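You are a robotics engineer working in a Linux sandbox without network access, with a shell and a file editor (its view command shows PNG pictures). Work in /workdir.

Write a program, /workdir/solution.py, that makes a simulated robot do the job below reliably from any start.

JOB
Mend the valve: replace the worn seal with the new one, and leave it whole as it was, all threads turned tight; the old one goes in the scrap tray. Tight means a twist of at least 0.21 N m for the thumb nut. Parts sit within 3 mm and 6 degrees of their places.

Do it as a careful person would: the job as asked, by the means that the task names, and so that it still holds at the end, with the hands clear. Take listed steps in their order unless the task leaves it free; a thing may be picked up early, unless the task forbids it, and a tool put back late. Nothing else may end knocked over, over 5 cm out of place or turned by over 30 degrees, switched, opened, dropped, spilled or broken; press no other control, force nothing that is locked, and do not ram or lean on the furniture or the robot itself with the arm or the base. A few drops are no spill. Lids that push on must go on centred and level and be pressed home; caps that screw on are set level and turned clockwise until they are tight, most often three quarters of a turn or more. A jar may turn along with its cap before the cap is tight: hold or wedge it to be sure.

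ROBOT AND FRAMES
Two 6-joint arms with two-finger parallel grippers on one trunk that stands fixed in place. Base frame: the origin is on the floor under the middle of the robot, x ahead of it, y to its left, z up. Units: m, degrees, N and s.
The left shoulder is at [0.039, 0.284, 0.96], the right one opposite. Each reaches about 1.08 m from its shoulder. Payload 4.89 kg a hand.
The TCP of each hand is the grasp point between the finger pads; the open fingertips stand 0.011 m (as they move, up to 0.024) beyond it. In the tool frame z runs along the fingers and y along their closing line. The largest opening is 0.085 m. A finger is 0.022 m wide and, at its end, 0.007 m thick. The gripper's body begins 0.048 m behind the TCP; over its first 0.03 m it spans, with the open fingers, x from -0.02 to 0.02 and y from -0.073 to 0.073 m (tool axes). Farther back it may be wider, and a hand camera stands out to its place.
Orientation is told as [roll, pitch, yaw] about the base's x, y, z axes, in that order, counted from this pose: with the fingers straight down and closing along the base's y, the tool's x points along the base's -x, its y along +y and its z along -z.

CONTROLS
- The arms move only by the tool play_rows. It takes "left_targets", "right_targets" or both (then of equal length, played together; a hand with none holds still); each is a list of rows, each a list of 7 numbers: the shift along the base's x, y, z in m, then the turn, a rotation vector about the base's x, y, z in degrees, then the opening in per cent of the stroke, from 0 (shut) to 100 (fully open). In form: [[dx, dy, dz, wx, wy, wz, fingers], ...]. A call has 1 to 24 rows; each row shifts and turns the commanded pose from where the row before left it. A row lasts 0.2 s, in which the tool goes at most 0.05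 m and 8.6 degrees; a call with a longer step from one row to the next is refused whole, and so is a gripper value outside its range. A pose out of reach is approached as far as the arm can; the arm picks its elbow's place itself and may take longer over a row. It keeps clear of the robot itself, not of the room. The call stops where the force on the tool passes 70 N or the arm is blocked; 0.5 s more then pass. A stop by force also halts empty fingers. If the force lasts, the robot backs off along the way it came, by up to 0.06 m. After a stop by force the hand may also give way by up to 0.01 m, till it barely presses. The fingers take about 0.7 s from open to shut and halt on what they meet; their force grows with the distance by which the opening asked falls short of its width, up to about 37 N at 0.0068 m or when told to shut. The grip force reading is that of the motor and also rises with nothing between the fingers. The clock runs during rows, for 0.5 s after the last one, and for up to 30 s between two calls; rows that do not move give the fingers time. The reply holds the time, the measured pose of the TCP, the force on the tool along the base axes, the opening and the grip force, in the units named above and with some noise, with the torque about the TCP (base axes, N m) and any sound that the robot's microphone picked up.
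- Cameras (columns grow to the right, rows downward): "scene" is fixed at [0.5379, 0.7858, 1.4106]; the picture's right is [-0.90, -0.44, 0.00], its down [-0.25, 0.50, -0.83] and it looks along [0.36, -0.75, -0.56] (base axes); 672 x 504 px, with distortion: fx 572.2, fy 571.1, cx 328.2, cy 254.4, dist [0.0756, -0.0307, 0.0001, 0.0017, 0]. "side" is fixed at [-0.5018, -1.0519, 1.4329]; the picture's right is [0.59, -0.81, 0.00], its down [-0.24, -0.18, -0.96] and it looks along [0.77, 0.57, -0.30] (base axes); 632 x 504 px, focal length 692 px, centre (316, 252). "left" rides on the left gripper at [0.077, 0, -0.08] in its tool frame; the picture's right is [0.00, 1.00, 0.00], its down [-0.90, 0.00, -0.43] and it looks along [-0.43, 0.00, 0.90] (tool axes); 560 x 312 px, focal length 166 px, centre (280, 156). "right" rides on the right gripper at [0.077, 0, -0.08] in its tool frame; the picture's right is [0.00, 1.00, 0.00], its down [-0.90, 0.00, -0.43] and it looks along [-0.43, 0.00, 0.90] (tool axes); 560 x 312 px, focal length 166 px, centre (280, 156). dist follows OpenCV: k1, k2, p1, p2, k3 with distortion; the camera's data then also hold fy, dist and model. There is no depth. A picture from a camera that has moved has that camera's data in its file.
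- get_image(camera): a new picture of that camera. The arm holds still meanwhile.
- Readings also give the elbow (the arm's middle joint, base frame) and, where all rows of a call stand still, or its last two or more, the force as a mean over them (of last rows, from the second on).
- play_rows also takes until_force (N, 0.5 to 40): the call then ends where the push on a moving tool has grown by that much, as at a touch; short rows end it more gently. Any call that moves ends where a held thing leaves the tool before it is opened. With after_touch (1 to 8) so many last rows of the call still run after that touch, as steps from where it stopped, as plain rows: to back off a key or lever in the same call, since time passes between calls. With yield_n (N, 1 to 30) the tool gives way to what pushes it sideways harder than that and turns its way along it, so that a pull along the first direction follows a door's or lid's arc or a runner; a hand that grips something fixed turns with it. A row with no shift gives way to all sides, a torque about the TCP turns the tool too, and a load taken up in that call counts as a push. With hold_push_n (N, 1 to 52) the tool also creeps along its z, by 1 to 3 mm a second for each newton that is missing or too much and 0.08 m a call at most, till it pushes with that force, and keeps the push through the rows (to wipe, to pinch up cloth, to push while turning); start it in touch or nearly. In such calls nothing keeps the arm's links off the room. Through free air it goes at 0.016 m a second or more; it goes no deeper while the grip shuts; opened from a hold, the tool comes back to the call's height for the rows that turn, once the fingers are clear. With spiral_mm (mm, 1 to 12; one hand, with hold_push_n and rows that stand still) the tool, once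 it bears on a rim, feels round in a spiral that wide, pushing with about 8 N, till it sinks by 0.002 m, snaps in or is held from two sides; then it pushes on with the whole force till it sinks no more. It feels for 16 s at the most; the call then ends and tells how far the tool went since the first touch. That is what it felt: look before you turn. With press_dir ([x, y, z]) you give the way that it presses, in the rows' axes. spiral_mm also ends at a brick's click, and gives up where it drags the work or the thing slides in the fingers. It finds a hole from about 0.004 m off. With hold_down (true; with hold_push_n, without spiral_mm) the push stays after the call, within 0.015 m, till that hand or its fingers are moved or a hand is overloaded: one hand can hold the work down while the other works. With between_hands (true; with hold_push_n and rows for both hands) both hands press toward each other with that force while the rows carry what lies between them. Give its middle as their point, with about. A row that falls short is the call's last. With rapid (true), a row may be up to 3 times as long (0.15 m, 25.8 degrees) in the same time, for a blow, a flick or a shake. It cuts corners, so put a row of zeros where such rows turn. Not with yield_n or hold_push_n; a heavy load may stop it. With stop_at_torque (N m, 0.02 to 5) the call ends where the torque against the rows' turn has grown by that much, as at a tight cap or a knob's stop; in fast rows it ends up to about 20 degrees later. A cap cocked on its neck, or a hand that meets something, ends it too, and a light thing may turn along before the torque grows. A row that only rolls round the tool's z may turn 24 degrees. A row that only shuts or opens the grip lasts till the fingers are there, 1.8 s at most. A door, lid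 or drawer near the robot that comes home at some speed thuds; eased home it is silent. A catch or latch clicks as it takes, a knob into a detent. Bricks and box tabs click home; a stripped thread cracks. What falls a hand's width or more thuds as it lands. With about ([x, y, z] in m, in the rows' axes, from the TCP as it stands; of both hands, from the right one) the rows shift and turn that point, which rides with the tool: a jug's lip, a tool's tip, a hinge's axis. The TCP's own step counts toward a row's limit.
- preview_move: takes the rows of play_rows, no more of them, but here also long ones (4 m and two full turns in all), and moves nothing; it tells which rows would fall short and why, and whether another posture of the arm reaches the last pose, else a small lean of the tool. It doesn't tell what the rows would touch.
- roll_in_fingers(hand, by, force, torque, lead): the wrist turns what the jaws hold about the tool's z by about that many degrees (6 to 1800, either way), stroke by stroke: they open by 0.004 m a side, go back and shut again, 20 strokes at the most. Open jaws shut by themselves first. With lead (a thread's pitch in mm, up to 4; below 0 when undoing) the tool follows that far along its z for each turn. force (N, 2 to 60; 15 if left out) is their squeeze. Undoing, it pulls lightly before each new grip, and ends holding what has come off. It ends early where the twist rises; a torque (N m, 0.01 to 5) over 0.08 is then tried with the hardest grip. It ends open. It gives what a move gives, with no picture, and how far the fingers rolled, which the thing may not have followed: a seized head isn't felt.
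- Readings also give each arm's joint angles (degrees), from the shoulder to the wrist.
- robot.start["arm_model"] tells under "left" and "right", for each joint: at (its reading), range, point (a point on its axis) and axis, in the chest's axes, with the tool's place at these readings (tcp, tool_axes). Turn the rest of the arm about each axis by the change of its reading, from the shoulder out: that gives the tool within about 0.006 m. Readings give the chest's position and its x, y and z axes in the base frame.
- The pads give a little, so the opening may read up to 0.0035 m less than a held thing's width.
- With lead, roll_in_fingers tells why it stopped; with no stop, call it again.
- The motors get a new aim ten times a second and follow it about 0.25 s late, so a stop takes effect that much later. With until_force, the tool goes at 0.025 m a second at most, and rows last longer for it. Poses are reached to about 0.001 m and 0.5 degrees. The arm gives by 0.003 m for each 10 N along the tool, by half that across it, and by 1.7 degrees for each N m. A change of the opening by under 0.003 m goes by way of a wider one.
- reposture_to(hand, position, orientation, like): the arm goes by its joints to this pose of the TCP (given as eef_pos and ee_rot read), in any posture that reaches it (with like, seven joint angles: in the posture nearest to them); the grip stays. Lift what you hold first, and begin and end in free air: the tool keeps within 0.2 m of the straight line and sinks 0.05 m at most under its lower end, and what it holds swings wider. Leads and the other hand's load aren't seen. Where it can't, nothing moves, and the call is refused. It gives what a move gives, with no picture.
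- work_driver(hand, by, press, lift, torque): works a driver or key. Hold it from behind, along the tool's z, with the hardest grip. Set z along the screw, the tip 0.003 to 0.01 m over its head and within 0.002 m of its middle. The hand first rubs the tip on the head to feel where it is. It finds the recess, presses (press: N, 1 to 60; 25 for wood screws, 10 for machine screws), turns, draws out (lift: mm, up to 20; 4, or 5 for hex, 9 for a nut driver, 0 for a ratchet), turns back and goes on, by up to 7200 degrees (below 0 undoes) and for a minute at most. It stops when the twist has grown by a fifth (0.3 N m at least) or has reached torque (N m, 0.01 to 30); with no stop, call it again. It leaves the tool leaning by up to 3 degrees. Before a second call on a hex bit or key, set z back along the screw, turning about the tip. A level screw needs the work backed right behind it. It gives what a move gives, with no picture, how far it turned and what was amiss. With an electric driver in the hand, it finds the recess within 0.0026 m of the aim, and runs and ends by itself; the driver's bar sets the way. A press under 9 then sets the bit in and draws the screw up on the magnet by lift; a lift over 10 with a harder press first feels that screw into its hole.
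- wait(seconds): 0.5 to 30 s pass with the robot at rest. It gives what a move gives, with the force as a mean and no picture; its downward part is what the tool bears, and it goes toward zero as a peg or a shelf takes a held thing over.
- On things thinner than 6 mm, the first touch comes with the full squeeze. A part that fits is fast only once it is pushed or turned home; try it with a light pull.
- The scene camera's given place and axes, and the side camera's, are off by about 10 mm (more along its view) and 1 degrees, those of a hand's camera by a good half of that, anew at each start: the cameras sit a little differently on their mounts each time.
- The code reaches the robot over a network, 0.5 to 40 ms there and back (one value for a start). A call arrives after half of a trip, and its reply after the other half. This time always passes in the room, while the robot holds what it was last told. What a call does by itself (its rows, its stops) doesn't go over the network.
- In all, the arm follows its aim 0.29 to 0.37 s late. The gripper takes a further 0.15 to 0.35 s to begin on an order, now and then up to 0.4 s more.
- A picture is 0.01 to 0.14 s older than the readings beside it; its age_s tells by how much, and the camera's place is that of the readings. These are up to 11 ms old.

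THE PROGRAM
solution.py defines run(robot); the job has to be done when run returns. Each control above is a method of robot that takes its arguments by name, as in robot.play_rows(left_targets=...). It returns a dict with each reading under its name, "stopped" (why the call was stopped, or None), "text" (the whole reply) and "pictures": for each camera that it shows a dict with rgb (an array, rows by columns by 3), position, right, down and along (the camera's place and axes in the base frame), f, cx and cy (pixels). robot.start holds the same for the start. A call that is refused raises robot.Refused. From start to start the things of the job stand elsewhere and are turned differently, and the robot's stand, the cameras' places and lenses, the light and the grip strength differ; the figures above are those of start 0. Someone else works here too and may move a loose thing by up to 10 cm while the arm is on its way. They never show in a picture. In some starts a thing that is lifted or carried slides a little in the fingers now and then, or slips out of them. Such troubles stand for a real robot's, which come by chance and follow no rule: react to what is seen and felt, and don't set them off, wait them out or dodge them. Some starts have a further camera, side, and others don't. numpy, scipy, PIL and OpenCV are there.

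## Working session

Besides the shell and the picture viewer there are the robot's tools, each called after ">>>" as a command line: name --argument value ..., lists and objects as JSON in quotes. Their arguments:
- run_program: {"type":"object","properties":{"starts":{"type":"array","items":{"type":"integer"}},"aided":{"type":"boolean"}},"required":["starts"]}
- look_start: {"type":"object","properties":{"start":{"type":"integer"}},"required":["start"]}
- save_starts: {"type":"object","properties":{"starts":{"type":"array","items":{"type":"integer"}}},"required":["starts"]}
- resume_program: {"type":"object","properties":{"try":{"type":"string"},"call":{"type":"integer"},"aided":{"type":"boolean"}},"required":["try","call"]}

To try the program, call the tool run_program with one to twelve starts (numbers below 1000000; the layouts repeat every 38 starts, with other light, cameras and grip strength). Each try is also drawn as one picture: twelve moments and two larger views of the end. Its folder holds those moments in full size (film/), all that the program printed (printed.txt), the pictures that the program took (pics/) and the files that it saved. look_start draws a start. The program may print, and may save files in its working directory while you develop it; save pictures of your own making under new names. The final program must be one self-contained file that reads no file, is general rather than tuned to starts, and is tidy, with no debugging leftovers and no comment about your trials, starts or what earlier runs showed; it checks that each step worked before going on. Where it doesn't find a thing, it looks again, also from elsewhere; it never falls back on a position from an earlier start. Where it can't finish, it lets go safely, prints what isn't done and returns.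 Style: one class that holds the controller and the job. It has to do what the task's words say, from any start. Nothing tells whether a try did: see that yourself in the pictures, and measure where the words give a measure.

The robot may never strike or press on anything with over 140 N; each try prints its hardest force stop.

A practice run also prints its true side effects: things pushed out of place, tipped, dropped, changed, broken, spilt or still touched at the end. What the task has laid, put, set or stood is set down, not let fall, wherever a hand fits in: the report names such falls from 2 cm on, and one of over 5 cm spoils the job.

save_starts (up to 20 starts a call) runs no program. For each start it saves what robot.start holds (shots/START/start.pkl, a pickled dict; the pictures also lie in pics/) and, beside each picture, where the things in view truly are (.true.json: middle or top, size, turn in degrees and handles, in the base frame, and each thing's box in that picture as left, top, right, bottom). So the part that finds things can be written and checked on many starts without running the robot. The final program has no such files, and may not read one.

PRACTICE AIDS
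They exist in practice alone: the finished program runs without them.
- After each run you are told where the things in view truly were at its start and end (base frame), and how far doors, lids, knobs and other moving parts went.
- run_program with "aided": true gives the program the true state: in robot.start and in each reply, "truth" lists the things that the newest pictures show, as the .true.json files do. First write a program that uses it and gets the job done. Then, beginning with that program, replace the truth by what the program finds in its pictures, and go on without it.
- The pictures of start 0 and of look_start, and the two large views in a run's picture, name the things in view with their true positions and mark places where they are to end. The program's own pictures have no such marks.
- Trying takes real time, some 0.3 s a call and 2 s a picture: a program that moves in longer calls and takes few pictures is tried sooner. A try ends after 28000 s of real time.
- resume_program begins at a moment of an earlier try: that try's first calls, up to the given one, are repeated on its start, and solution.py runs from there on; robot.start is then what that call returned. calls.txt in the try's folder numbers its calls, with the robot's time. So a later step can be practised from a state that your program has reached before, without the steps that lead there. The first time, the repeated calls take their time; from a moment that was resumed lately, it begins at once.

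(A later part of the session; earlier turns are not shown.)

```bash
cd /workdir; cat dev/vision.py
```

```text
"""Replace the seal of a multiport valve with a two-armed robot.

The hand cameras are first calibrated on the closed valve. Every part is then found by its colour,
measured by fitting its edges, and measured once more in the fingers before it is fitted by touch.
Lengths are in m, angles in degrees, and poses are 4 x 4 matrices in the robot's base frame.
"""
import cv2
import numpy as np
from scipy.spatial.transform import Rotation


# ---------------------------------------------------------------- poses

def pose(x=0.0, y=0.0, z=0.0, yaw=0.0, pitch=0.0):
    """A shift, a turn about z and a turn about the turned y."""
    result = np.eye(4)
    result[:3, :3] = Rotation.from_euler('yz', [pitch, yaw], degrees=True).as_matrix()
    result[:3, 3] = x, y, z
    return result


def twist(step):
    """The pose made of a shift and a rotation vector."""
    result = np.eye(4)
    result[:3, :3] = Rotation.from_rotvec(step[3:], degrees=True).as_matrix()
    result[:3, 3] = step[:3]
    return result


def apply(frame, points):
    return points @ frame[:3, :3].T + frame[:3, 3]


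def raised(frame, height):
    return pose(z=height) @ frame


def level(frame, yaw):
    return pose(*frame[:3, 3], yaw)


def distance(first, second):
    return np.linalg.norm((first - second)[:3, 3])


def other(side):
    return 'left' if side == 'right' else 'right'


def yaw_of(frame):
    return np.degrees(np.arctan2(-frame[0, 1], frame[1, 1]))


def lean_of(frame):
    return np.degrees(np.arccos(np.clip(frame[2, 2], -1, 1)))


def wrap(angle, period=360.0):
    return (angle + period / 2) % period - period / 2


# ---------------------------------------------------------------- shapes

def circle(radius, z, x=0.0, y=0.0):
    """Edge points and their tangents, as rows of six numbers."""
    angle = np.linspace(0, 2 * np.pi, int(np.clip(radius * 2000, 12, 110)), endpoint=False)
    cos, sin = np.cos(angle), np.sin(angle)
    return np.column_stack([x + radius * cos, y + radius * sin, z + 0 * cos, -sin, cos, 0 * cos])


def line(start, end):
    start, end = np.array(start, float), np.array(end, float)
    length = np.linalg.norm(end - start)
    count = max(4, int(length / 0.003))
    points = start + np.outer((np.arange(count) + 0.5) / count, end - start)
    return np.hstack([points, np.tile((end - start) / length, (count, 1))])


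def rectangle(x0, x1, y0, y1, z):
    corners = [(x0, y0, z), (x1, y0, z), (x1, y1, z), (x0, y1, z)]
    return np.vstack([line(corners[i - 1], corners[i]) for i in range(4)])


def moved(edges, frame):
    return np.hstack([apply(frame, edges[:, :3]), edges[:, 3:] @ frame[:3, :3].T])


def cylinder(radius, z0, z1, x=0.0, y=0.0):
    """A solid: whether it is round, its lowest corner and its highest corner."""
    return True, np.array([x - radius, y - radius, z0]), np.array([x + radius, y + radius, z1])


def block(x0, x1, y0, y1, z0, z1):
    return False, np.array([x0, y0, z0]), np.array([x1, y1, z1])


def hidden(solids, eye, points):
    """Which of the points lie behind one of the solids, seen from the eye."""
    rays = points - eye
    rays[np.abs(rays) < 1e-9] = 1e-9
    result = np.zeros(len(points), bool)
    for is_round, low, high in solids:
        low, high = low + 0.0003, high - 0.0003
        first, second = (low - eye) / rays, (high - eye) / rays
        enter, leave = np.minimum(first, second).max(1), np.maximum(first, second).min(1)
        if is_round:
            offset, flat = eye[:2] - (low + high)[:2] / 2, rays[:, :2]
            a, b = (flat ** 2).sum(1), flat @ offset
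            root = np.sqrt(np.maximum(b ** 2 - a * (offset @ offset - (high[0] - low[0]) ** 2 / 4), 0))
            enter, leave = np.maximum(enter, (-b - root) / a), np.minimum(leave, (-b + root) / a)
        result |= (enter < leave) & (enter < 1) & (leave > 0)
    return result


def fingertip(opening):
    """How far the fingertips stand beyond the TCP."""
    return 0.024 - 0.013 * (opening / 0.085) ** 2.3


def gripper_solids(opening):
    """The gripper, a little oversize, in the hand's frame: z up along the fingers, x away from the camera."""
    tip, gap = -fingertip(opening), opening / 2
    solids = [block(-0.03, 0.03, -0.08, 0.08, 0.046, 0.07)]
    for side in (1, -1):
        solids.append(block(-0.0125, 0.0125, *sorted([side * (gap - 0.0012), side * (gap + 0.011)]), tip - 0.0015, 0.05))
        solids.append(block(-0.016, 0.016, *sorted([side * (gap + 0.003), side * (gap + 0.022)]), tip + 0.026, 0.05))
        solids.append(block(-0.021, 0.021, *sorted([side * gap, side * (gap + 0.045)]), tip + 0.042, 0.06))
    return solids


STUD_OFFSET = 0.08
STUDS = (-STUD_OFFSET, STUD_OFFSET)
SPOKE = np.vstack([line((side, 0.015, 0.005), (side, 0.042, 0.005)) for side in (-0.0025, 0.0025)])

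# A part's frame is at its foot, on the valve's axis, with y along the two studs. Its `top` is the height of
# its main upper face, `footprint` tells which points of that plane it covers, and it repeats after `period`.
NUT = dict(
    colour='yellow', top=0.017, period=0, radius=0.0145, rest=pose(),
    footprint=lambda x, y: np.hypot(x, y) < 0.0145,
    solids=[cylinder(0.0144, 0.006, 0.017)],
    edges=np.vstack([circle(0.0144, 0.017), circle(0.0029, 0.017), circle(0.0144, 0.006)]))
COVER = dict(
    colour='blue', top=0.009, period=180, radius=0.094, rest=pose(),
    footprint=lambda x, y: (np.hypot(x, y) < 0.068) | (np.hypot(x, abs(y) - STUD_OFFSET) < 0.0135),
    solids=[cylinder(0.068, 0, 0.009), cylinder(0.02, 0, 0.029)] + [cylinder(0.0135, 0, 0.009, y=y) for y in STUDS],
    edges=np.vstack([circle(0.068, 0.009), circle(0.02, 0.029), circle(0.0097, 0.029)]
                    + [circle(radius, 0.009, y=y) for y in STUDS for radius in (0.0135, 0.0037)]))
ROTOR = dict(
    colour='grey', top=0.019, period=0, radius=0.052, rest=pose(),
    footprint=lambda x, y: np.hypot(x, y) < 0.052,
    solids=[cylinder(0.0083, 0, 0.058), block(-0.0055, 0.0055, -0.0055, 0.0055, 0, 0.074)],
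    edges=np.vstack([circle(0.052, 0.019), circle(0.0083, 0.058), rectangle(-0.0055, 0.0055, -0.0055, 0.0055, 0.074)]))
NEW_SEAL = dict(
    colour='red', top=0.005, period=60, radius=0.053, rest=pose(),
    footprint=lambda x, y: (np.hypot(x, y) < 0.053) & (
        (abs(np.hypot(x, y) - 0.028) > 0.017) | (np.hypot(x, y) * abs(np.sin(3 * np.arctan2(x, y))) < 0.009)),
    solids=[cylinder(0.011, 0, 0.02)],
    edges=np.vstack([circle(0.053, 0.005), circle(0.045, 0.005), circle(0.011, 0.02)]
                    + [moved(SPOKE, pose(yaw=yaw)) for yaw in range(0, 360, 60)]))
WORN_SEAL = dict(NEW_SEAL, colour='grey')
HANDLE = dict(
    colour='grey', top=0.022, period=360, radius=0.086, rest=pose(z=0.0015, pitch=-6.3),
    footprint=lambda x, y: (np.maximum(abs(x), abs(y)) < 0.014) | ((abs(y) < 0.007) & (x > -0.086) & (x < 0.029)),
    solids=[block(-0.0137, 0.0137, -0.0137, 0.0137, 0, 0.0263), block(-0.0846, 0, -0.0084, 0.0084, 0.012, 0.0222)],
    edges=np.vstack([rectangle(-0.0137, 0.0137, -0.0137, 0.0137, 0.0263), line((0.029, -0.003, 0.0204), (0.029, 0.003, 0.0204))]
                    + [rectangle(-0.0846, 0, -0.0084, 0.0084, z) for z in (0.012, 0.0222)]))
TRAY = dict(
    colour='yellow', top=0.015, period=90, radius=0.106, rest=pose(),
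    footprint=lambda x, y: np.maximum(abs(x), abs(y)) < 0.075,
    solids=[],
    edges=rectangle(-0.075, 0.075, -0.075, 0.075, 0.025))
CLOSED_VALVE = dict(
    COVER,
    footprint=lambda x, y: np.hypot(x, y) < 0.068, period=0,
    solids=[cylinder(0.068, 0, 0.009), block(-0.016, 0.031, -0.016, 0.016, 0, 0.061),
            block(-0.089, 0, -0.011, 0.011, 0.038, 0.058)] + [cylinder(0.0143, 0, 0.026, y=y) for y in STUDS],
    edges=np.vstack([circle(0.068, 0.009)] + [circle(radius, 0.026, y=y) for y in STUDS for radius in (0.0142, 0.0033)]))


# ---------------------------------------------------------------- pictures

def likeness(log):
    """For each colour, how much each pixel has it, from 0 to 1. Grey is what is cooler than the wooden table."""
    red, green, blue = np.moveaxis(log, -1, 0)
    cool = blue - red - np.percentile(blue - red, 25)
    values = dict(blue=(blue - red - 0.1) / 0.25,
                  red=(red - green - np.maximum(green - blue, 0) - 0.12) / 0.25,
                  yellow=(2 * green - red - blue - 0.12) / 0.22,
                  grey=np.minimum((cool - 0.08) / 0.16, (0.85 - cool) / 0.15))
    return {colour: np.clip(value, 0, 1).astype(np.float32) for colour, value in values.items()}


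def camera_of(picture):
    camera = pose(*picture['position'])
    camera[:3, :3] = Rotation.from_matrix(np.column_stack([picture['right'], picture['down'], picture['along']])).as_matrix()
    return camera


def make_view(picture, camera, hand=None, opening=None):
    """A picture made ready for measuring; hand is the pose of the hand that carries its camera."""
    rgb = picture['rgb']
    matrix = np.array([[picture['f'], 0, picture['cx'] - 0.5], [0, picture.get('fy', picture['f']), picture['cy'] - 0.5], [0, 0, 1]])
    if picture.get('dist') is not None:
        rgb = cv2.undistort(rgb, matrix, np.array(picture['dist'], float))
    light = rgb.astype(np.float32) + 12
    return dict(likeness=likeness(np.log(light)), tone=np.sqrt(light), matrix=matrix, camera=camera,
                hand=hand, gripper=[] if hand is None else gripper_solids(opening))


def project(view, points, camera=None):
    local = apply(np.linalg.inv(view['camera'] if camera is None else camera), points)
    return (local @ view['matrix'].T)[:, :2] / np.maximum(local[:, 2:], 1e-3)


def in_sight(view, points):
    """Which points fall in the picture and clear of the gripper."""
    height, width = view['tone'].shape[:2]
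    pixels = project(view, points)
    result = ((pixels > 3) & (pixels < [width - 4, height - 4])).all(1)
    if view['gripper']:
        to_hand = np.linalg.inv(view['hand'])
        result[result] = ~hidden(view['gripper'], apply(to_hand, view['camera'][:3, 3]), apply(to_hand, points[result]))
    return result


def sample(image, pixels):
    pixels = pixels.astype(np.float32)
    return cv2.remap(image, pixels[..., 0], pixels[..., 1], cv2.INTER_CUBIC, borderMode=cv2.BORDER_REPLICATE)


def candidates(views, part, around, span, foot, count=3):
    """Poses of an upright part with its foot at a given height, within span of a point: (score, pose), best first."""
    cell = max(part['radius'] / 40, span / 170, 0.0008)
    margin = 0.012 + 2 * cell
    half = int((part['radius'] + margin) / cell)
    axis = np.arange(-int(span / cell) - half, int(span / cell) + half + 1) * cell
    x, y = np.meshgrid(around[0] + axis, around[1] + axis, indexing='ij')
    points = np.column_stack([x.ravel(), y.ravel(), np.full(x.size, foot + part['top'])])
    seen, like = np.zeros((2, *x.shape), np.float32)
    for view in views:
        weight = in_sight(view, points).reshape(x.shape) / len(views)
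        seen += weight
        like += weight * sample(view['likeness'][part['colour']], project(view, points).reshape(*x.shape, 2))
    u, v = np.meshgrid(*[np.arange(-half, half + 1) * cell] * 2, indexing='ij')
    yaws = np.arange(0, max(part['period'], 1), 6.0) - part['period'] / 2
    scores = []
    for yaw in np.radians(yaws):
        inside = part['footprint'](u * np.cos(yaw) + v * np.sin(yaw), v * np.cos(yaw) - u * np.sin(yaw))
        away = cv2.distanceTransform((~inside).astype(np.uint8), cv2.DIST_L2, 3) * cell
        means = []
        for mask in (inside, (away > 0) & (away < margin)):
            kernel = (mask / mask.sum()).astype(np.float32)
            share = cv2.matchTemplate(seen, kernel, cv2.TM_CCORR)
            means.append(cv2.matchTemplate(like, kernel, cv2.TM_CCORR) / np.maximum(share, 0.6))
        scores.append(means[0] - means[1])
    best, turn = np.max(scores, 0), np.argmax(scores, 0)
    result = []
    for _ in range(count):
        i, j = np.unravel_index(best.argmax(), best.shape)
        if best[i, j] < 0.2:
            break
        result.append((best[i, j], pose(x[i + half, j + half], y[i + half, j + half], foot, yaws[turn[i, j]])))
        cv2.circle(best, (int(j), int(i)), half // 2, 0, -1)
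    return result


def colour_share(view, part, place):
    """How much of a part's upper face, where it is in sight, has the part's colour."""
    x, y = np.meshgrid(*[np.linspace(-part['radius'], part['radius'], 50)] * 2)
    inside = part['footprint'](x, y)
    points = apply(place, np.column_stack([x[inside], y[inside], np.full(inside.sum(), part['top'])]))
    points = points[in_sight(view, points)]
    if len(points) < 0.25 * inside.sum():
        return 0.0
    return sample(view['likeness'][part['colour']], project(view, points)[None]).mean()


def match_edges(view, part, place, camera, reach):
    """For each visible edge point: its index, the picture's edge within reach (pixels), its normal and strength."""
    edges = moved(part['edges'], place)
    eye = apply(np.linalg.inv(place), camera[:3, 3])
    visible = in_sight(dict(view, camera=camera), edges[:, :3]) & ~hidden(part['solids'], eye, part['edges'][:, :3])
    index = np.flatnonzero(visible)
    if not len(index):
        return index, np.zeros((0, 2)), np.zeros((0, 2)), np.zeros(0)
    pixels = project(view, edges[index, :3], camera)
    tangent = project(view, edges[index, :3] + 1e-4 * edges[index, 3:], camera) - pixels
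    tangent /= np.linalg.norm(tangent, axis=1, keepdims=True) + 1e-12
    normal = tangent[:, ::-1] * [1, -1]
    offsets = np.arange(-reach - 1, reach + 1.01, 0.25)
    across = pixels[:, None] + offsets[None, :, None] * normal[:, None]
    profile = np.median([sample(view['tone'], across + shift * tangent[:, None]) for shift in (-1, 0, 1)], axis=0)
    slope = np.linalg.norm(profile[:, 6:] - profile[:, :-6], axis=2)
    left, middle, right = slope[:, :-2], slope[:, 1:-1], slope[:, 2:]
    offsets = offsets[4:-4]
    merit = np.sqrt(middle) * (middle >= left) * (middle >= right) * np.exp(-(offsets / reach) ** 2)
    rows, peak = np.arange(len(index)), merit.argmax(1)
    left, middle, right = left[rows, peak], middle[rows, peak], right[rows, peak]
    shift = offsets[peak] + 0.125 * np.clip((right - left) / np.maximum(2 * middle - left - right, 1e-6), -1, 1)
    return index, pixels + shift[:, None] * normal, normal, middle * (merit[rows, peak] > 0)


def fit(views, part, start, spread, frame=None, mount_spread=(0,) * 6, reaches=(6, 4, 2.5, 1.5, 1.5)):
    """Fit a part's pose, and the cameras' common mounting error, to the edges in the views.

    The spreads tell how far each may shift and turn, the part's in the axes of frame. Returns the pose,
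    the mounting error and the share of the visible edges that the pictures bear out.
    """
    frame = start if frame is None else frame
    local = np.linalg.inv(frame) @ start
    scale = np.array([*spread, *mount_spread], float)
    free = np.flatnonzero(scale)

    def state(values):
        steps = np.zeros(12)
        steps[free] = values * scale[free]
        return frame @ twist(steps[:6]) @ local, twist(steps[6:])

    def misses(values):
        place, mount = state(values)
        return np.concatenate([
            ((project(view, apply(place, part['edges'][index, :3]), view['camera'] @ mount) - target) * normal).sum(1)
            for view, (index, target, normal, _) in zip(views, matches)])

    values = np.zeros(len(free))
    for reach in reaches:
        place, mount = state(values)
        matches = [match_edges(view, part, place, view['camera'] @ mount, reach) for view in views]
        trust = np.clip(np.concatenate([match[3] for match in matches]) / 1.5, 0, 1) ** 2
        for _ in range(4):
            miss = misses(values)
            slopes = np.column_stack([(misses(values + 1e-3 * unit) - miss) / 1e-3 for unit in np.eye(len(free))])
            weighted = slopes.T * trust / (1 + (miss / (0.25 * reach)) ** 2)
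            values = values - np.linalg.solve(weighted @ slopes + np.eye(len(free)), weighted @ miss + values)
    support = np.sum(np.minimum(4 * trust, 1) * np.exp(-(misses(values) / 0.8) ** 2)) / max(len(trust), 0.3 * len(part['edges']))
    return *state(values), support
```

```bash
cd /workdir; sed -n 1,330p dev/control.py
```

```text
# ---------------------------------------------------------------- the job

STROKE = 0.085                  # the gripper's full opening
SHOULDER = {'left': (0.039, 0.284), 'right': (0.039, -0.284)}
REST = {'left': pose(0.5, 0.45, 1.15), 'right': pose(0.5, -0.45, 1.15)}
TRIES = 5
HOVER = 0.075                   # the hand looks at a part from this far over its grip

# Places are told in the valve's frame: its origin is in the middle of the rim, and x points away from the robot.
TABLE = -0.1
TRAY_FLOOR = 0.004              # over the table
AISLE = 0.05                    # hands travel on the near side of this x, clear of the instruction card
CALIBRATION_VIEWS = [pose(z=0.2), pose(z=0.125, yaw=80), pose(0.06, z=0.12), pose(z=0.125, yaw=-80), pose(z=0.13, pitch=-28)]

PITCH = 0.001                   # of the studs' thread
THREAD = 0.0062                 # a nut rises this far before it is free
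SWING = 280                     # the wrist's turn in one stroke
TIGHT, TIGHT_ENOUGH = 0.31, 0.25    # N m: the twist aimed at, and the least accepted when the fingers slip first

# home: the part's place in the valve; entry: how far above it the part first meets another;
# width: across the grip; tips: the fingertips' height over its foot; gape: the opening (%) to come and go with.
ITEMS = {
    'handle': dict(part=HANDLE, home=pose(z=0.0333, pitch=-2), entry=0.019, width=0.028, tips=0.003, gape=55),
    'left nut': dict(part=NUT, home=pose(y=STUD_OFFSET, z=0.009), entry=0.014, width=0.028, tips=0.004, gape=55),
    'right nut': dict(part=NUT, home=pose(y=-STUD_OFFSET, z=0.009), entry=0.014, width=0.028, tips=0.004, gape=55),
    'cover': dict(part=COVER, home=pose(), entry=0.052, width=0.04, tips=0.0135, gape=72),
    'rotor': dict(part=ROTOR, home=pose(z=-0.023), entry=0.023, width=0.011, tips=0.06, gape=42),
    'worn seal': dict(part=WORN_SEAL, home=pose(z=-0.028), entry=0.028, width=0.022, tips=0.0065, gape=50),
    'new seal': dict(part=NEW_SEAL, home=pose(z=-0.028), entry=0.028, width=0.022, tips=0.0065, gape=50)}
# Where the parts wait on the table: x, and the distance sideways, on the tray's side.
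PARKING = {'handle': (-0.03, 0.29), 'left nut': (0.04, 0.185), 'right nut': (-0.04, 0.185),
           'cover': (0.0, 0.47), 'rotor': (0.07, 0.29), 'worn seal': (0.1, 0.58), 'new seal': (0.0, -0.3)}


class ValveMender:
    """Moves the arms, looks through their cameras and does the job. A step that fails raises RuntimeError."""

    def __init__(self, robot):
        self.robot = robot
        self.reading = robot.start
        self.fingers = {side: 100 for side in REST}
        self.mount = {side: np.linalg.inv(self.hand(side)) @ camera_of(robot.start['pictures'][side]) for side in REST}
        self.first_views = [make_view(picture, camera_of(picture), *((self.hand(name), STROKE) if name in REST else ()))
                            for name, picture in robot.start['pictures'].items() if name != 'side']
        self.valve = {}         # the valve's pose, as each hand measures it
        self.items = {name: dict(item, name=name, place=None, held=None) for name, item in ITEMS.items()}
        self.tray = None
        self.side = 'left'      # the hand at work

    # ------------------------------------------------------------ arms

    def hand(self, side=None):
        side = side or self.side
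        result = pose(*self.reading[side + '_eef_pos'])
        result[:3, :3] = Rotation.from_euler('xyz', self.reading[side + '_ee_rot'], degrees=True).as_matrix()
        return result

    def opening(self):
        return self.reading[self.side + '_opening']

    def torque(self):
        """The twist that resists a clockwise turn of the hand."""
        return self.reading[self.side + '_torque'][2]

    def bearing(self, frame):
        """The direction from the shoulder to a pose, which is the middle of the wrist's range of yaw there."""
        x, y = frame[:2, 3] - SHOULDER[self.side]
        return np.degrees(np.arctan2(y, x))

    def play(self, steps, **options):
        """Play rows of shifts and turns; returns why they were stopped, if they were."""
        rows = [[*map(float, step), self.fingers[self.side]] for step in steps]
        for first in range(0, len(rows), 24):
            self.reading = self.robot.play_rows(**{self.side + '_targets': rows[first:first + 24]}, **options)
            if self.reading['stopped']:
                break
        return self.reading['stopped']

    def way(self, start, end, step=0.04):
        """Rows along the straight line between two poses, with the wrist turning the way that it can."""
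        yaws = [self.bearing(frame) + wrap(yaw_of(frame) - self.bearing(frame)) for frame in (start, end)]
        leans = Rotation.from_matrix([(pose(yaw=-yaw) @ frame)[:3, :3] for yaw, frame in zip(yaws, (start, end))])
        lean = (leans[1] * leans[0].inv()).as_rotvec(degrees=True)
        shift, swing = end[:3, 3] - start[:3, 3], yaws[1] - yaws[0]
        count = int(max(np.linalg.norm(shift) / step, np.hypot(np.linalg.norm(lean), swing) / 7.5)) + 1
        turns = [Rotation.from_euler('z', yaws[0] + swing * share, degrees=True)
                 * Rotation.from_rotvec(lean * share, degrees=True) * leans[0] for share in np.linspace(0, 1, count + 1)]
        return [[*shift / count, *(after * before.inv()).as_rotvec(degrees=True)] for before, after in zip(turns, turns[1:])]

    def feel(self, target, force, step=0.003):
        """Go slowly toward a pose; tells whether the hand met something on the way."""
        return bool(self.play(self.way(self.hand(), target, step), until_force=force))

    def move(self, target, step=0.04):
        stopped = self.play(self.way(self.hand(), target, step))
        if stopped:
            raise RuntimeError(f'the {self.side} hand was stopped ({stopped})')

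    def settle(self, target):
        """Go to a pose, and correct what the arm leaves over."""
        for _ in range(3):
            error = np.linalg.inv(target) @ self.hand()
            if np.abs(error[:3, 3]).max() < 0.0007 and max(lean_of(error), abs(yaw_of(error))) < 0.8:
                return
            self.move(target)
        if distance(self.hand(), target) > 0.003:
            raise RuntimeError(f'the {self.side} hand does not get to its place')

    def travel(self, target, clearance=0.11):
        """Go up to a height over the valve's rim, along the aisle, and down to a pose."""
        valve, here = self.valve[self.side], self.hand()
        if np.linalg.norm((here - target)[:2, 3]) > 0.04:
            ends = [np.linalg.inv(valve) @ frame for frame in (here, target)]
            height = max(clearance, *(end[2, 3] for end in ends))
            in_aisle = abs(ends[0][1, 3] - ends[1][1, 3]) > 0.1
            for end, near in zip([ends[0], *ends, ends[1]], (False, in_aisle, in_aisle, False)):
                corner = end.copy()
                corner[0, 3], corner[2, 3] = min(end[0, 3], AISLE) if near else end[0, 3], height
                if distance(self.hand(), valve @ corner) > 0.01:
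                    self.move(valve @ corner)
        self.move(target)

    def grip(self, percent):
        self.fingers[self.side] = percent
        self.play([np.zeros(6)])

    def gape(self, percent):
        if self.fingers[self.side] != percent:
            self.grip(percent)

    def reaches(self, target):
        """Whether the hand gets to a pose with some reach to spare."""
        angle = np.radians(self.bearing(target))
        here, spare = self.hand(), 0.015 * np.array([np.cos(angle), np.sin(angle), 0])
        turn = Rotation.from_matrix(target[:3, :3] @ here[:3, :3].T).as_rotvec(degrees=True)
        row = [*map(float, [*(target[:3, 3] + spare - here[:3, 3]), *turn]), self.fingers[self.side]]
        return 'fall short' not in self.robot.preview_move(**{self.side + '_targets': [row]})['text']

    def withdraw(self):
        """Take the hand at work up and out of the way."""
        if distance(self.hand(), REST[self.side]) > 0.02:
            if self.side in self.valve:
                self.travel(self.valve[self.side] @ pose(y=self.local(self.hand())[1, 3], z=0.2))
            self.move(REST[self.side])

    def use(self, side):
        if side != self.side:
            self.withdraw()
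            self.side = side

    def local(self, frame):
        return np.linalg.inv(self.valve[self.side]) @ frame

    # ------------------------------------------------------------ seeing

    def look(self):
        picture = self.robot.get_image(camera=self.side)['pictures'][self.side]
        return make_view(picture, self.hand() @ self.mount[self.side], self.hand(), self.opening())

    def valve_in(self, view, around, yaws):
        """The closed valve's pose as one view shows it near a pose, or None."""
        found = [candidate for rise in np.arange(-0.06, 0.061, 0.015)
                 for candidate in candidates([view], CLOSED_VALVE, around[:3, 3], 0.1, around[2, 3] + rise, 1)]
        found.sort(key=lambda candidate: -candidate[0])
        fits = [fit([view], CLOSED_VALVE, place @ pose(yaw=yaw), (0.01, 0.01, 0.015, 0, 0, 6))
                for _, place in found[:4] for yaw in yaws]
        place, _, support = max(fits, key=lambda result: result[2], default=(None, None, 0))
        return place if support > 0.65 else None

    def find_valve(self):
        """Find the valve's blue cover in all cameras at once, then look at it from straight above."""
        views = list(self.first_views)
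        self.use('right')
        for viewpoint in (None, pose(0.65, -0.25, 1.25), pose(0.65, 0.1, 1.25)):
            if viewpoint is not None:
                self.move(viewpoint)
                views.append(self.look())
            found = [candidate for height in np.arange(0.6, 1.05, 0.02)
                     for candidate in candidates(views, CLOSED_VALVE, (0.7, 0), 0.4, height, 1)]
            if found:
                rough = max(found, key=lambda candidate: candidate[0])[1]
                self.move(raised(rough, 0.24))
                views.append(self.look())
                valve = self.valve_in(views[-1], rough, range(-80, 81, 10))
                if valve is not None:
                    self.valve = {side: valve for side in REST}
                    return
        raise RuntimeError('the valve is not to be seen')

    def calibrate(self):
        """Measure the valve's pose and the way the hand's camera really sits, from several sides."""
        valve, views, sightings = self.valve[self.side], [], []
        for viewpoint in CALIBRATION_VIEWS:
            self.travel(valve @ viewpoint)
            view = self.look()
            seen = self.valve_in(view, valve, [yaw_of(valve)])
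            if seen is not None:
                views.append(view)
                sightings.append(seen[:3, 3])
        if len(views) < 4:
            raise RuntimeError(f'the {self.side} camera does not show the valve clearly')
        equations = np.vstack([np.hstack([np.eye(3), -view['camera'][:3, :3]]) for view in views])
        centre, offset = np.split(np.linalg.lstsq(equations, np.concatenate(sightings), rcond=None)[0], 2)
        for view in views:
            view['camera'] = view['camera'] @ pose(*offset)
        valve, error, support = fit(views, CLOSED_VALVE, pose(*centre, yaw_of(valve)), (0.01, 0.01, 0.01, 0, 0, 5),
                                    mount_spread=(0.01, 0.01, 0.01, 1, 1, 1))
        if support < 0.6:
            raise RuntimeError(f'the views of the {self.side} camera disagree')
        self.valve[self.side], self.mount[self.side] = valve, self.mount[self.side] @ pose(*offset) @ error

    def recognise(self, view, part, guesses):
        """The part's pose, fitted from the guess that the view bears out best; None if it bears out none."""
        best, best_merit = None, 0
        for guess in guesses:
            place, _, support = fit([view], part, guess, (0.004, 0.004, 0.0015, 0.7, 0.7, 5))
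            share = colour_share(view, part, place)
            if support > 0.5 and share > 0.5 and support * share > best_merit:
                best, best_merit = place, support * share
        return best

    def on_table(self, view, part, span):
        """Guesses at where a part lies on the table, around the middle of a view."""
        table = self.valve[self.side][2, 3] + TABLE
        eye, axis = view['camera'][:3, 3], view['camera'][:3, 2]
        middle = eye + axis * (table - eye[2]) / axis[2]
        return [place @ part['rest'] for _, place in candidates([view], part, middle, span, table, 8)
                if np.linalg.norm(self.local(place)[:2, 3]) > 0.1]

    def survey(self):
        """Look over the table on each side, for the scrap tray and the new seal."""
        seal = self.items['new seal']
        for x, y, z in ((0.03, 0.33, 0.2), (-0.03, 0.45, 0.15), (0.03, 0.2, 0.15), (-0.05, 0.33, 0.3)):
            for side in (self.side, other(self.side)):
                if self.tray is None or seal['place'] is None:
                    self.use(side)
                    self.travel(self.valve[side] @ pose(x, y if side == 'left' else -y, z))
                    view = self.look()
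                    if self.tray is None:
                        self.tray = self.recognise(view, TRAY, self.on_table(view, TRAY, 0.35))
                    if seal['place'] is None:
                        seal['place'] = self.recognise(view, NEW_SEAL, self.on_table(view, NEW_SEAL, 0.3))
        if self.tray is None or seal['place'] is None:
            raise RuntimeError('the scrap tray or the new seal is not to be seen')
        for item in self.items.values():
            item['side'] = 'left' if self.local(seal['place'] if item is seal else self.tray)[1, 3] > 0 else 'right'
            if item is not seal:
                item['place'] = self.home(item)

    def find_tray(self):
        """Look at the tray anew from the aisle."""
        y = self.local(self.tray)[1, 3]
        for viewpoint in (pose(AISLE, y, 0.15), pose(AISLE, y - 0.08, 0.2), pose(AISLE, y + 0.08, 0.25)):
            self.travel(self.valve[self.side] @ viewpoint)
            view = self.look()
            tray = self.recognise(view, TRAY, [self.tray] + self.on_table(view, TRAY, 0.35))
            if tray is not None:
                self.tray = tray
                return
        raise RuntimeError('the scrap tray is not to be seen')

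    def home(self, item):
        return self.valve[item['side']] @ item['home']

    def parking(self, item):
        x, y = PARKING[item['name']]
        return self.valve[item['side']] @ pose(x, y * np.sign(self.local(self.tray)[1, 3]), TABLE) @ item['part']['rest']

    def spot(self, item, view):
        """Where a view shows an item: where it was last known to be, or else on the table or in the valve."""
        part = item['part']
        place = self.recognise(view, part, [item['place']])
        if place is None:
            twins = [twin['place'] for twin in self.items.values() if twin['part'] is part and twin is not item]
            guesses = self.on_table(view, part, 0.22) + [self.home(item)]
            place = self.recognise(view, part, [guess for guess in guesses if all(distance(guess, twin) > 0.015 for twin in twins)])
        if place is None:
            return None
        yaw = wrap(yaw_of(self.local(place)), part['period']) if part['period'] else 0
        place = place @ pose(yaw=yaw - yaw_of(self.local(place)))
        for support in (item['home'], pose(z=TABLE) @ part['rest']):     # standing on either, its height is known
            if abs(self.local(place)[2, 3] - support[2, 3]) < (0.0015 if part is NUT else 0.0035):
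                guess = self.valve[self.side] @ pose(*self.local(place)[:2, 3], 0, yaw) @ pose(z=support[2, 3], pitch=-lean_of(support))
                spread = (0.002, 0.002, 0, 0, 0, 2 if part['period'] else 0)
                return fit([view], part, guess, spread, frame=pose(*guess[:3, 3]), reaches=(3, 2, 1.5))[0]
        return place

    def find(self, item):
        """Look for an item from above its last known place, then from higher up and from other places."""
        valve, last = self.valve[self.side], self.local(item['place'])[:3, 3]
        outward = 1 if self.side == 'left' else -1
        x, y = min(last[0], AISLE), last[1]
        viewpoints = [(x, y, 0.12), (x - 0.06, y, 0.2), (x, y + 0.12, 0.14), (x, y - 0.12, 0.14)]
        viewpoints += [(0.03, outward * across, 0.2) for across in (-0.2, 0.0, 0.2, 0.4)]
        for index, viewpoint in enumerate(viewpoints):
            if index or np.linalg.norm((self.hand() - item['place'])[:2, 3]) > 0.06:
                self.travel(valve @ pose(*viewpoint))
            place = self.spot(item, self.look())
            if place is not None:
                item['place'] = place
                return place
        raise RuntimeError(f"the {item['name']} is not to be seen")

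    def measure_hold(self, item):
        """See how the item sits in the fingers now."""
        if self.opening() < 0.004:
            raise RuntimeError(f"the {item['name']} has slipped out of the fingers")
        view, part, hand = self.look(), item['part'], self.hand()
        pads = hand @ pose(z=-0.016)
        spread = (0.003, 0.0007, 0.003, 0.7, 4, 0.3 if part['period'] in (0, 360) else 4)
        slides = [pose()] + [pose(x, 0, z, 0, pitch) for x in (-0.005, 0, 0.005) for z in (0, -0.006) for pitch in (-12, 0, 12)]
        best, best_support = None, 0.45
        for slide in slides:
            place, _, support = fit([view], part, pads @ slide @ np.linalg.inv(pads) @ hand @ item['held'], spread, frame=pads)
            if support > best_support and colour_share(view, part, place) > 0.3:
                best, best_support = place, support + 0.03
            if best_support > 0.7:
                break
        if best is None:
            raise RuntimeError(f"the {item['name']} is not seen in the fingers")
        item['held'] = np.linalg.inv(hand) @ best

    # ------------------------------------------------------------ handling

    @staticmethod
    def grasp(item, tilt=0):
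        """The hand's pose in the item's frame, with the fingers leaning away from the robot by tilt."""
        sin, cos = np.sin(np.radians(tilt)), np.cos(np.radians(tilt))
```

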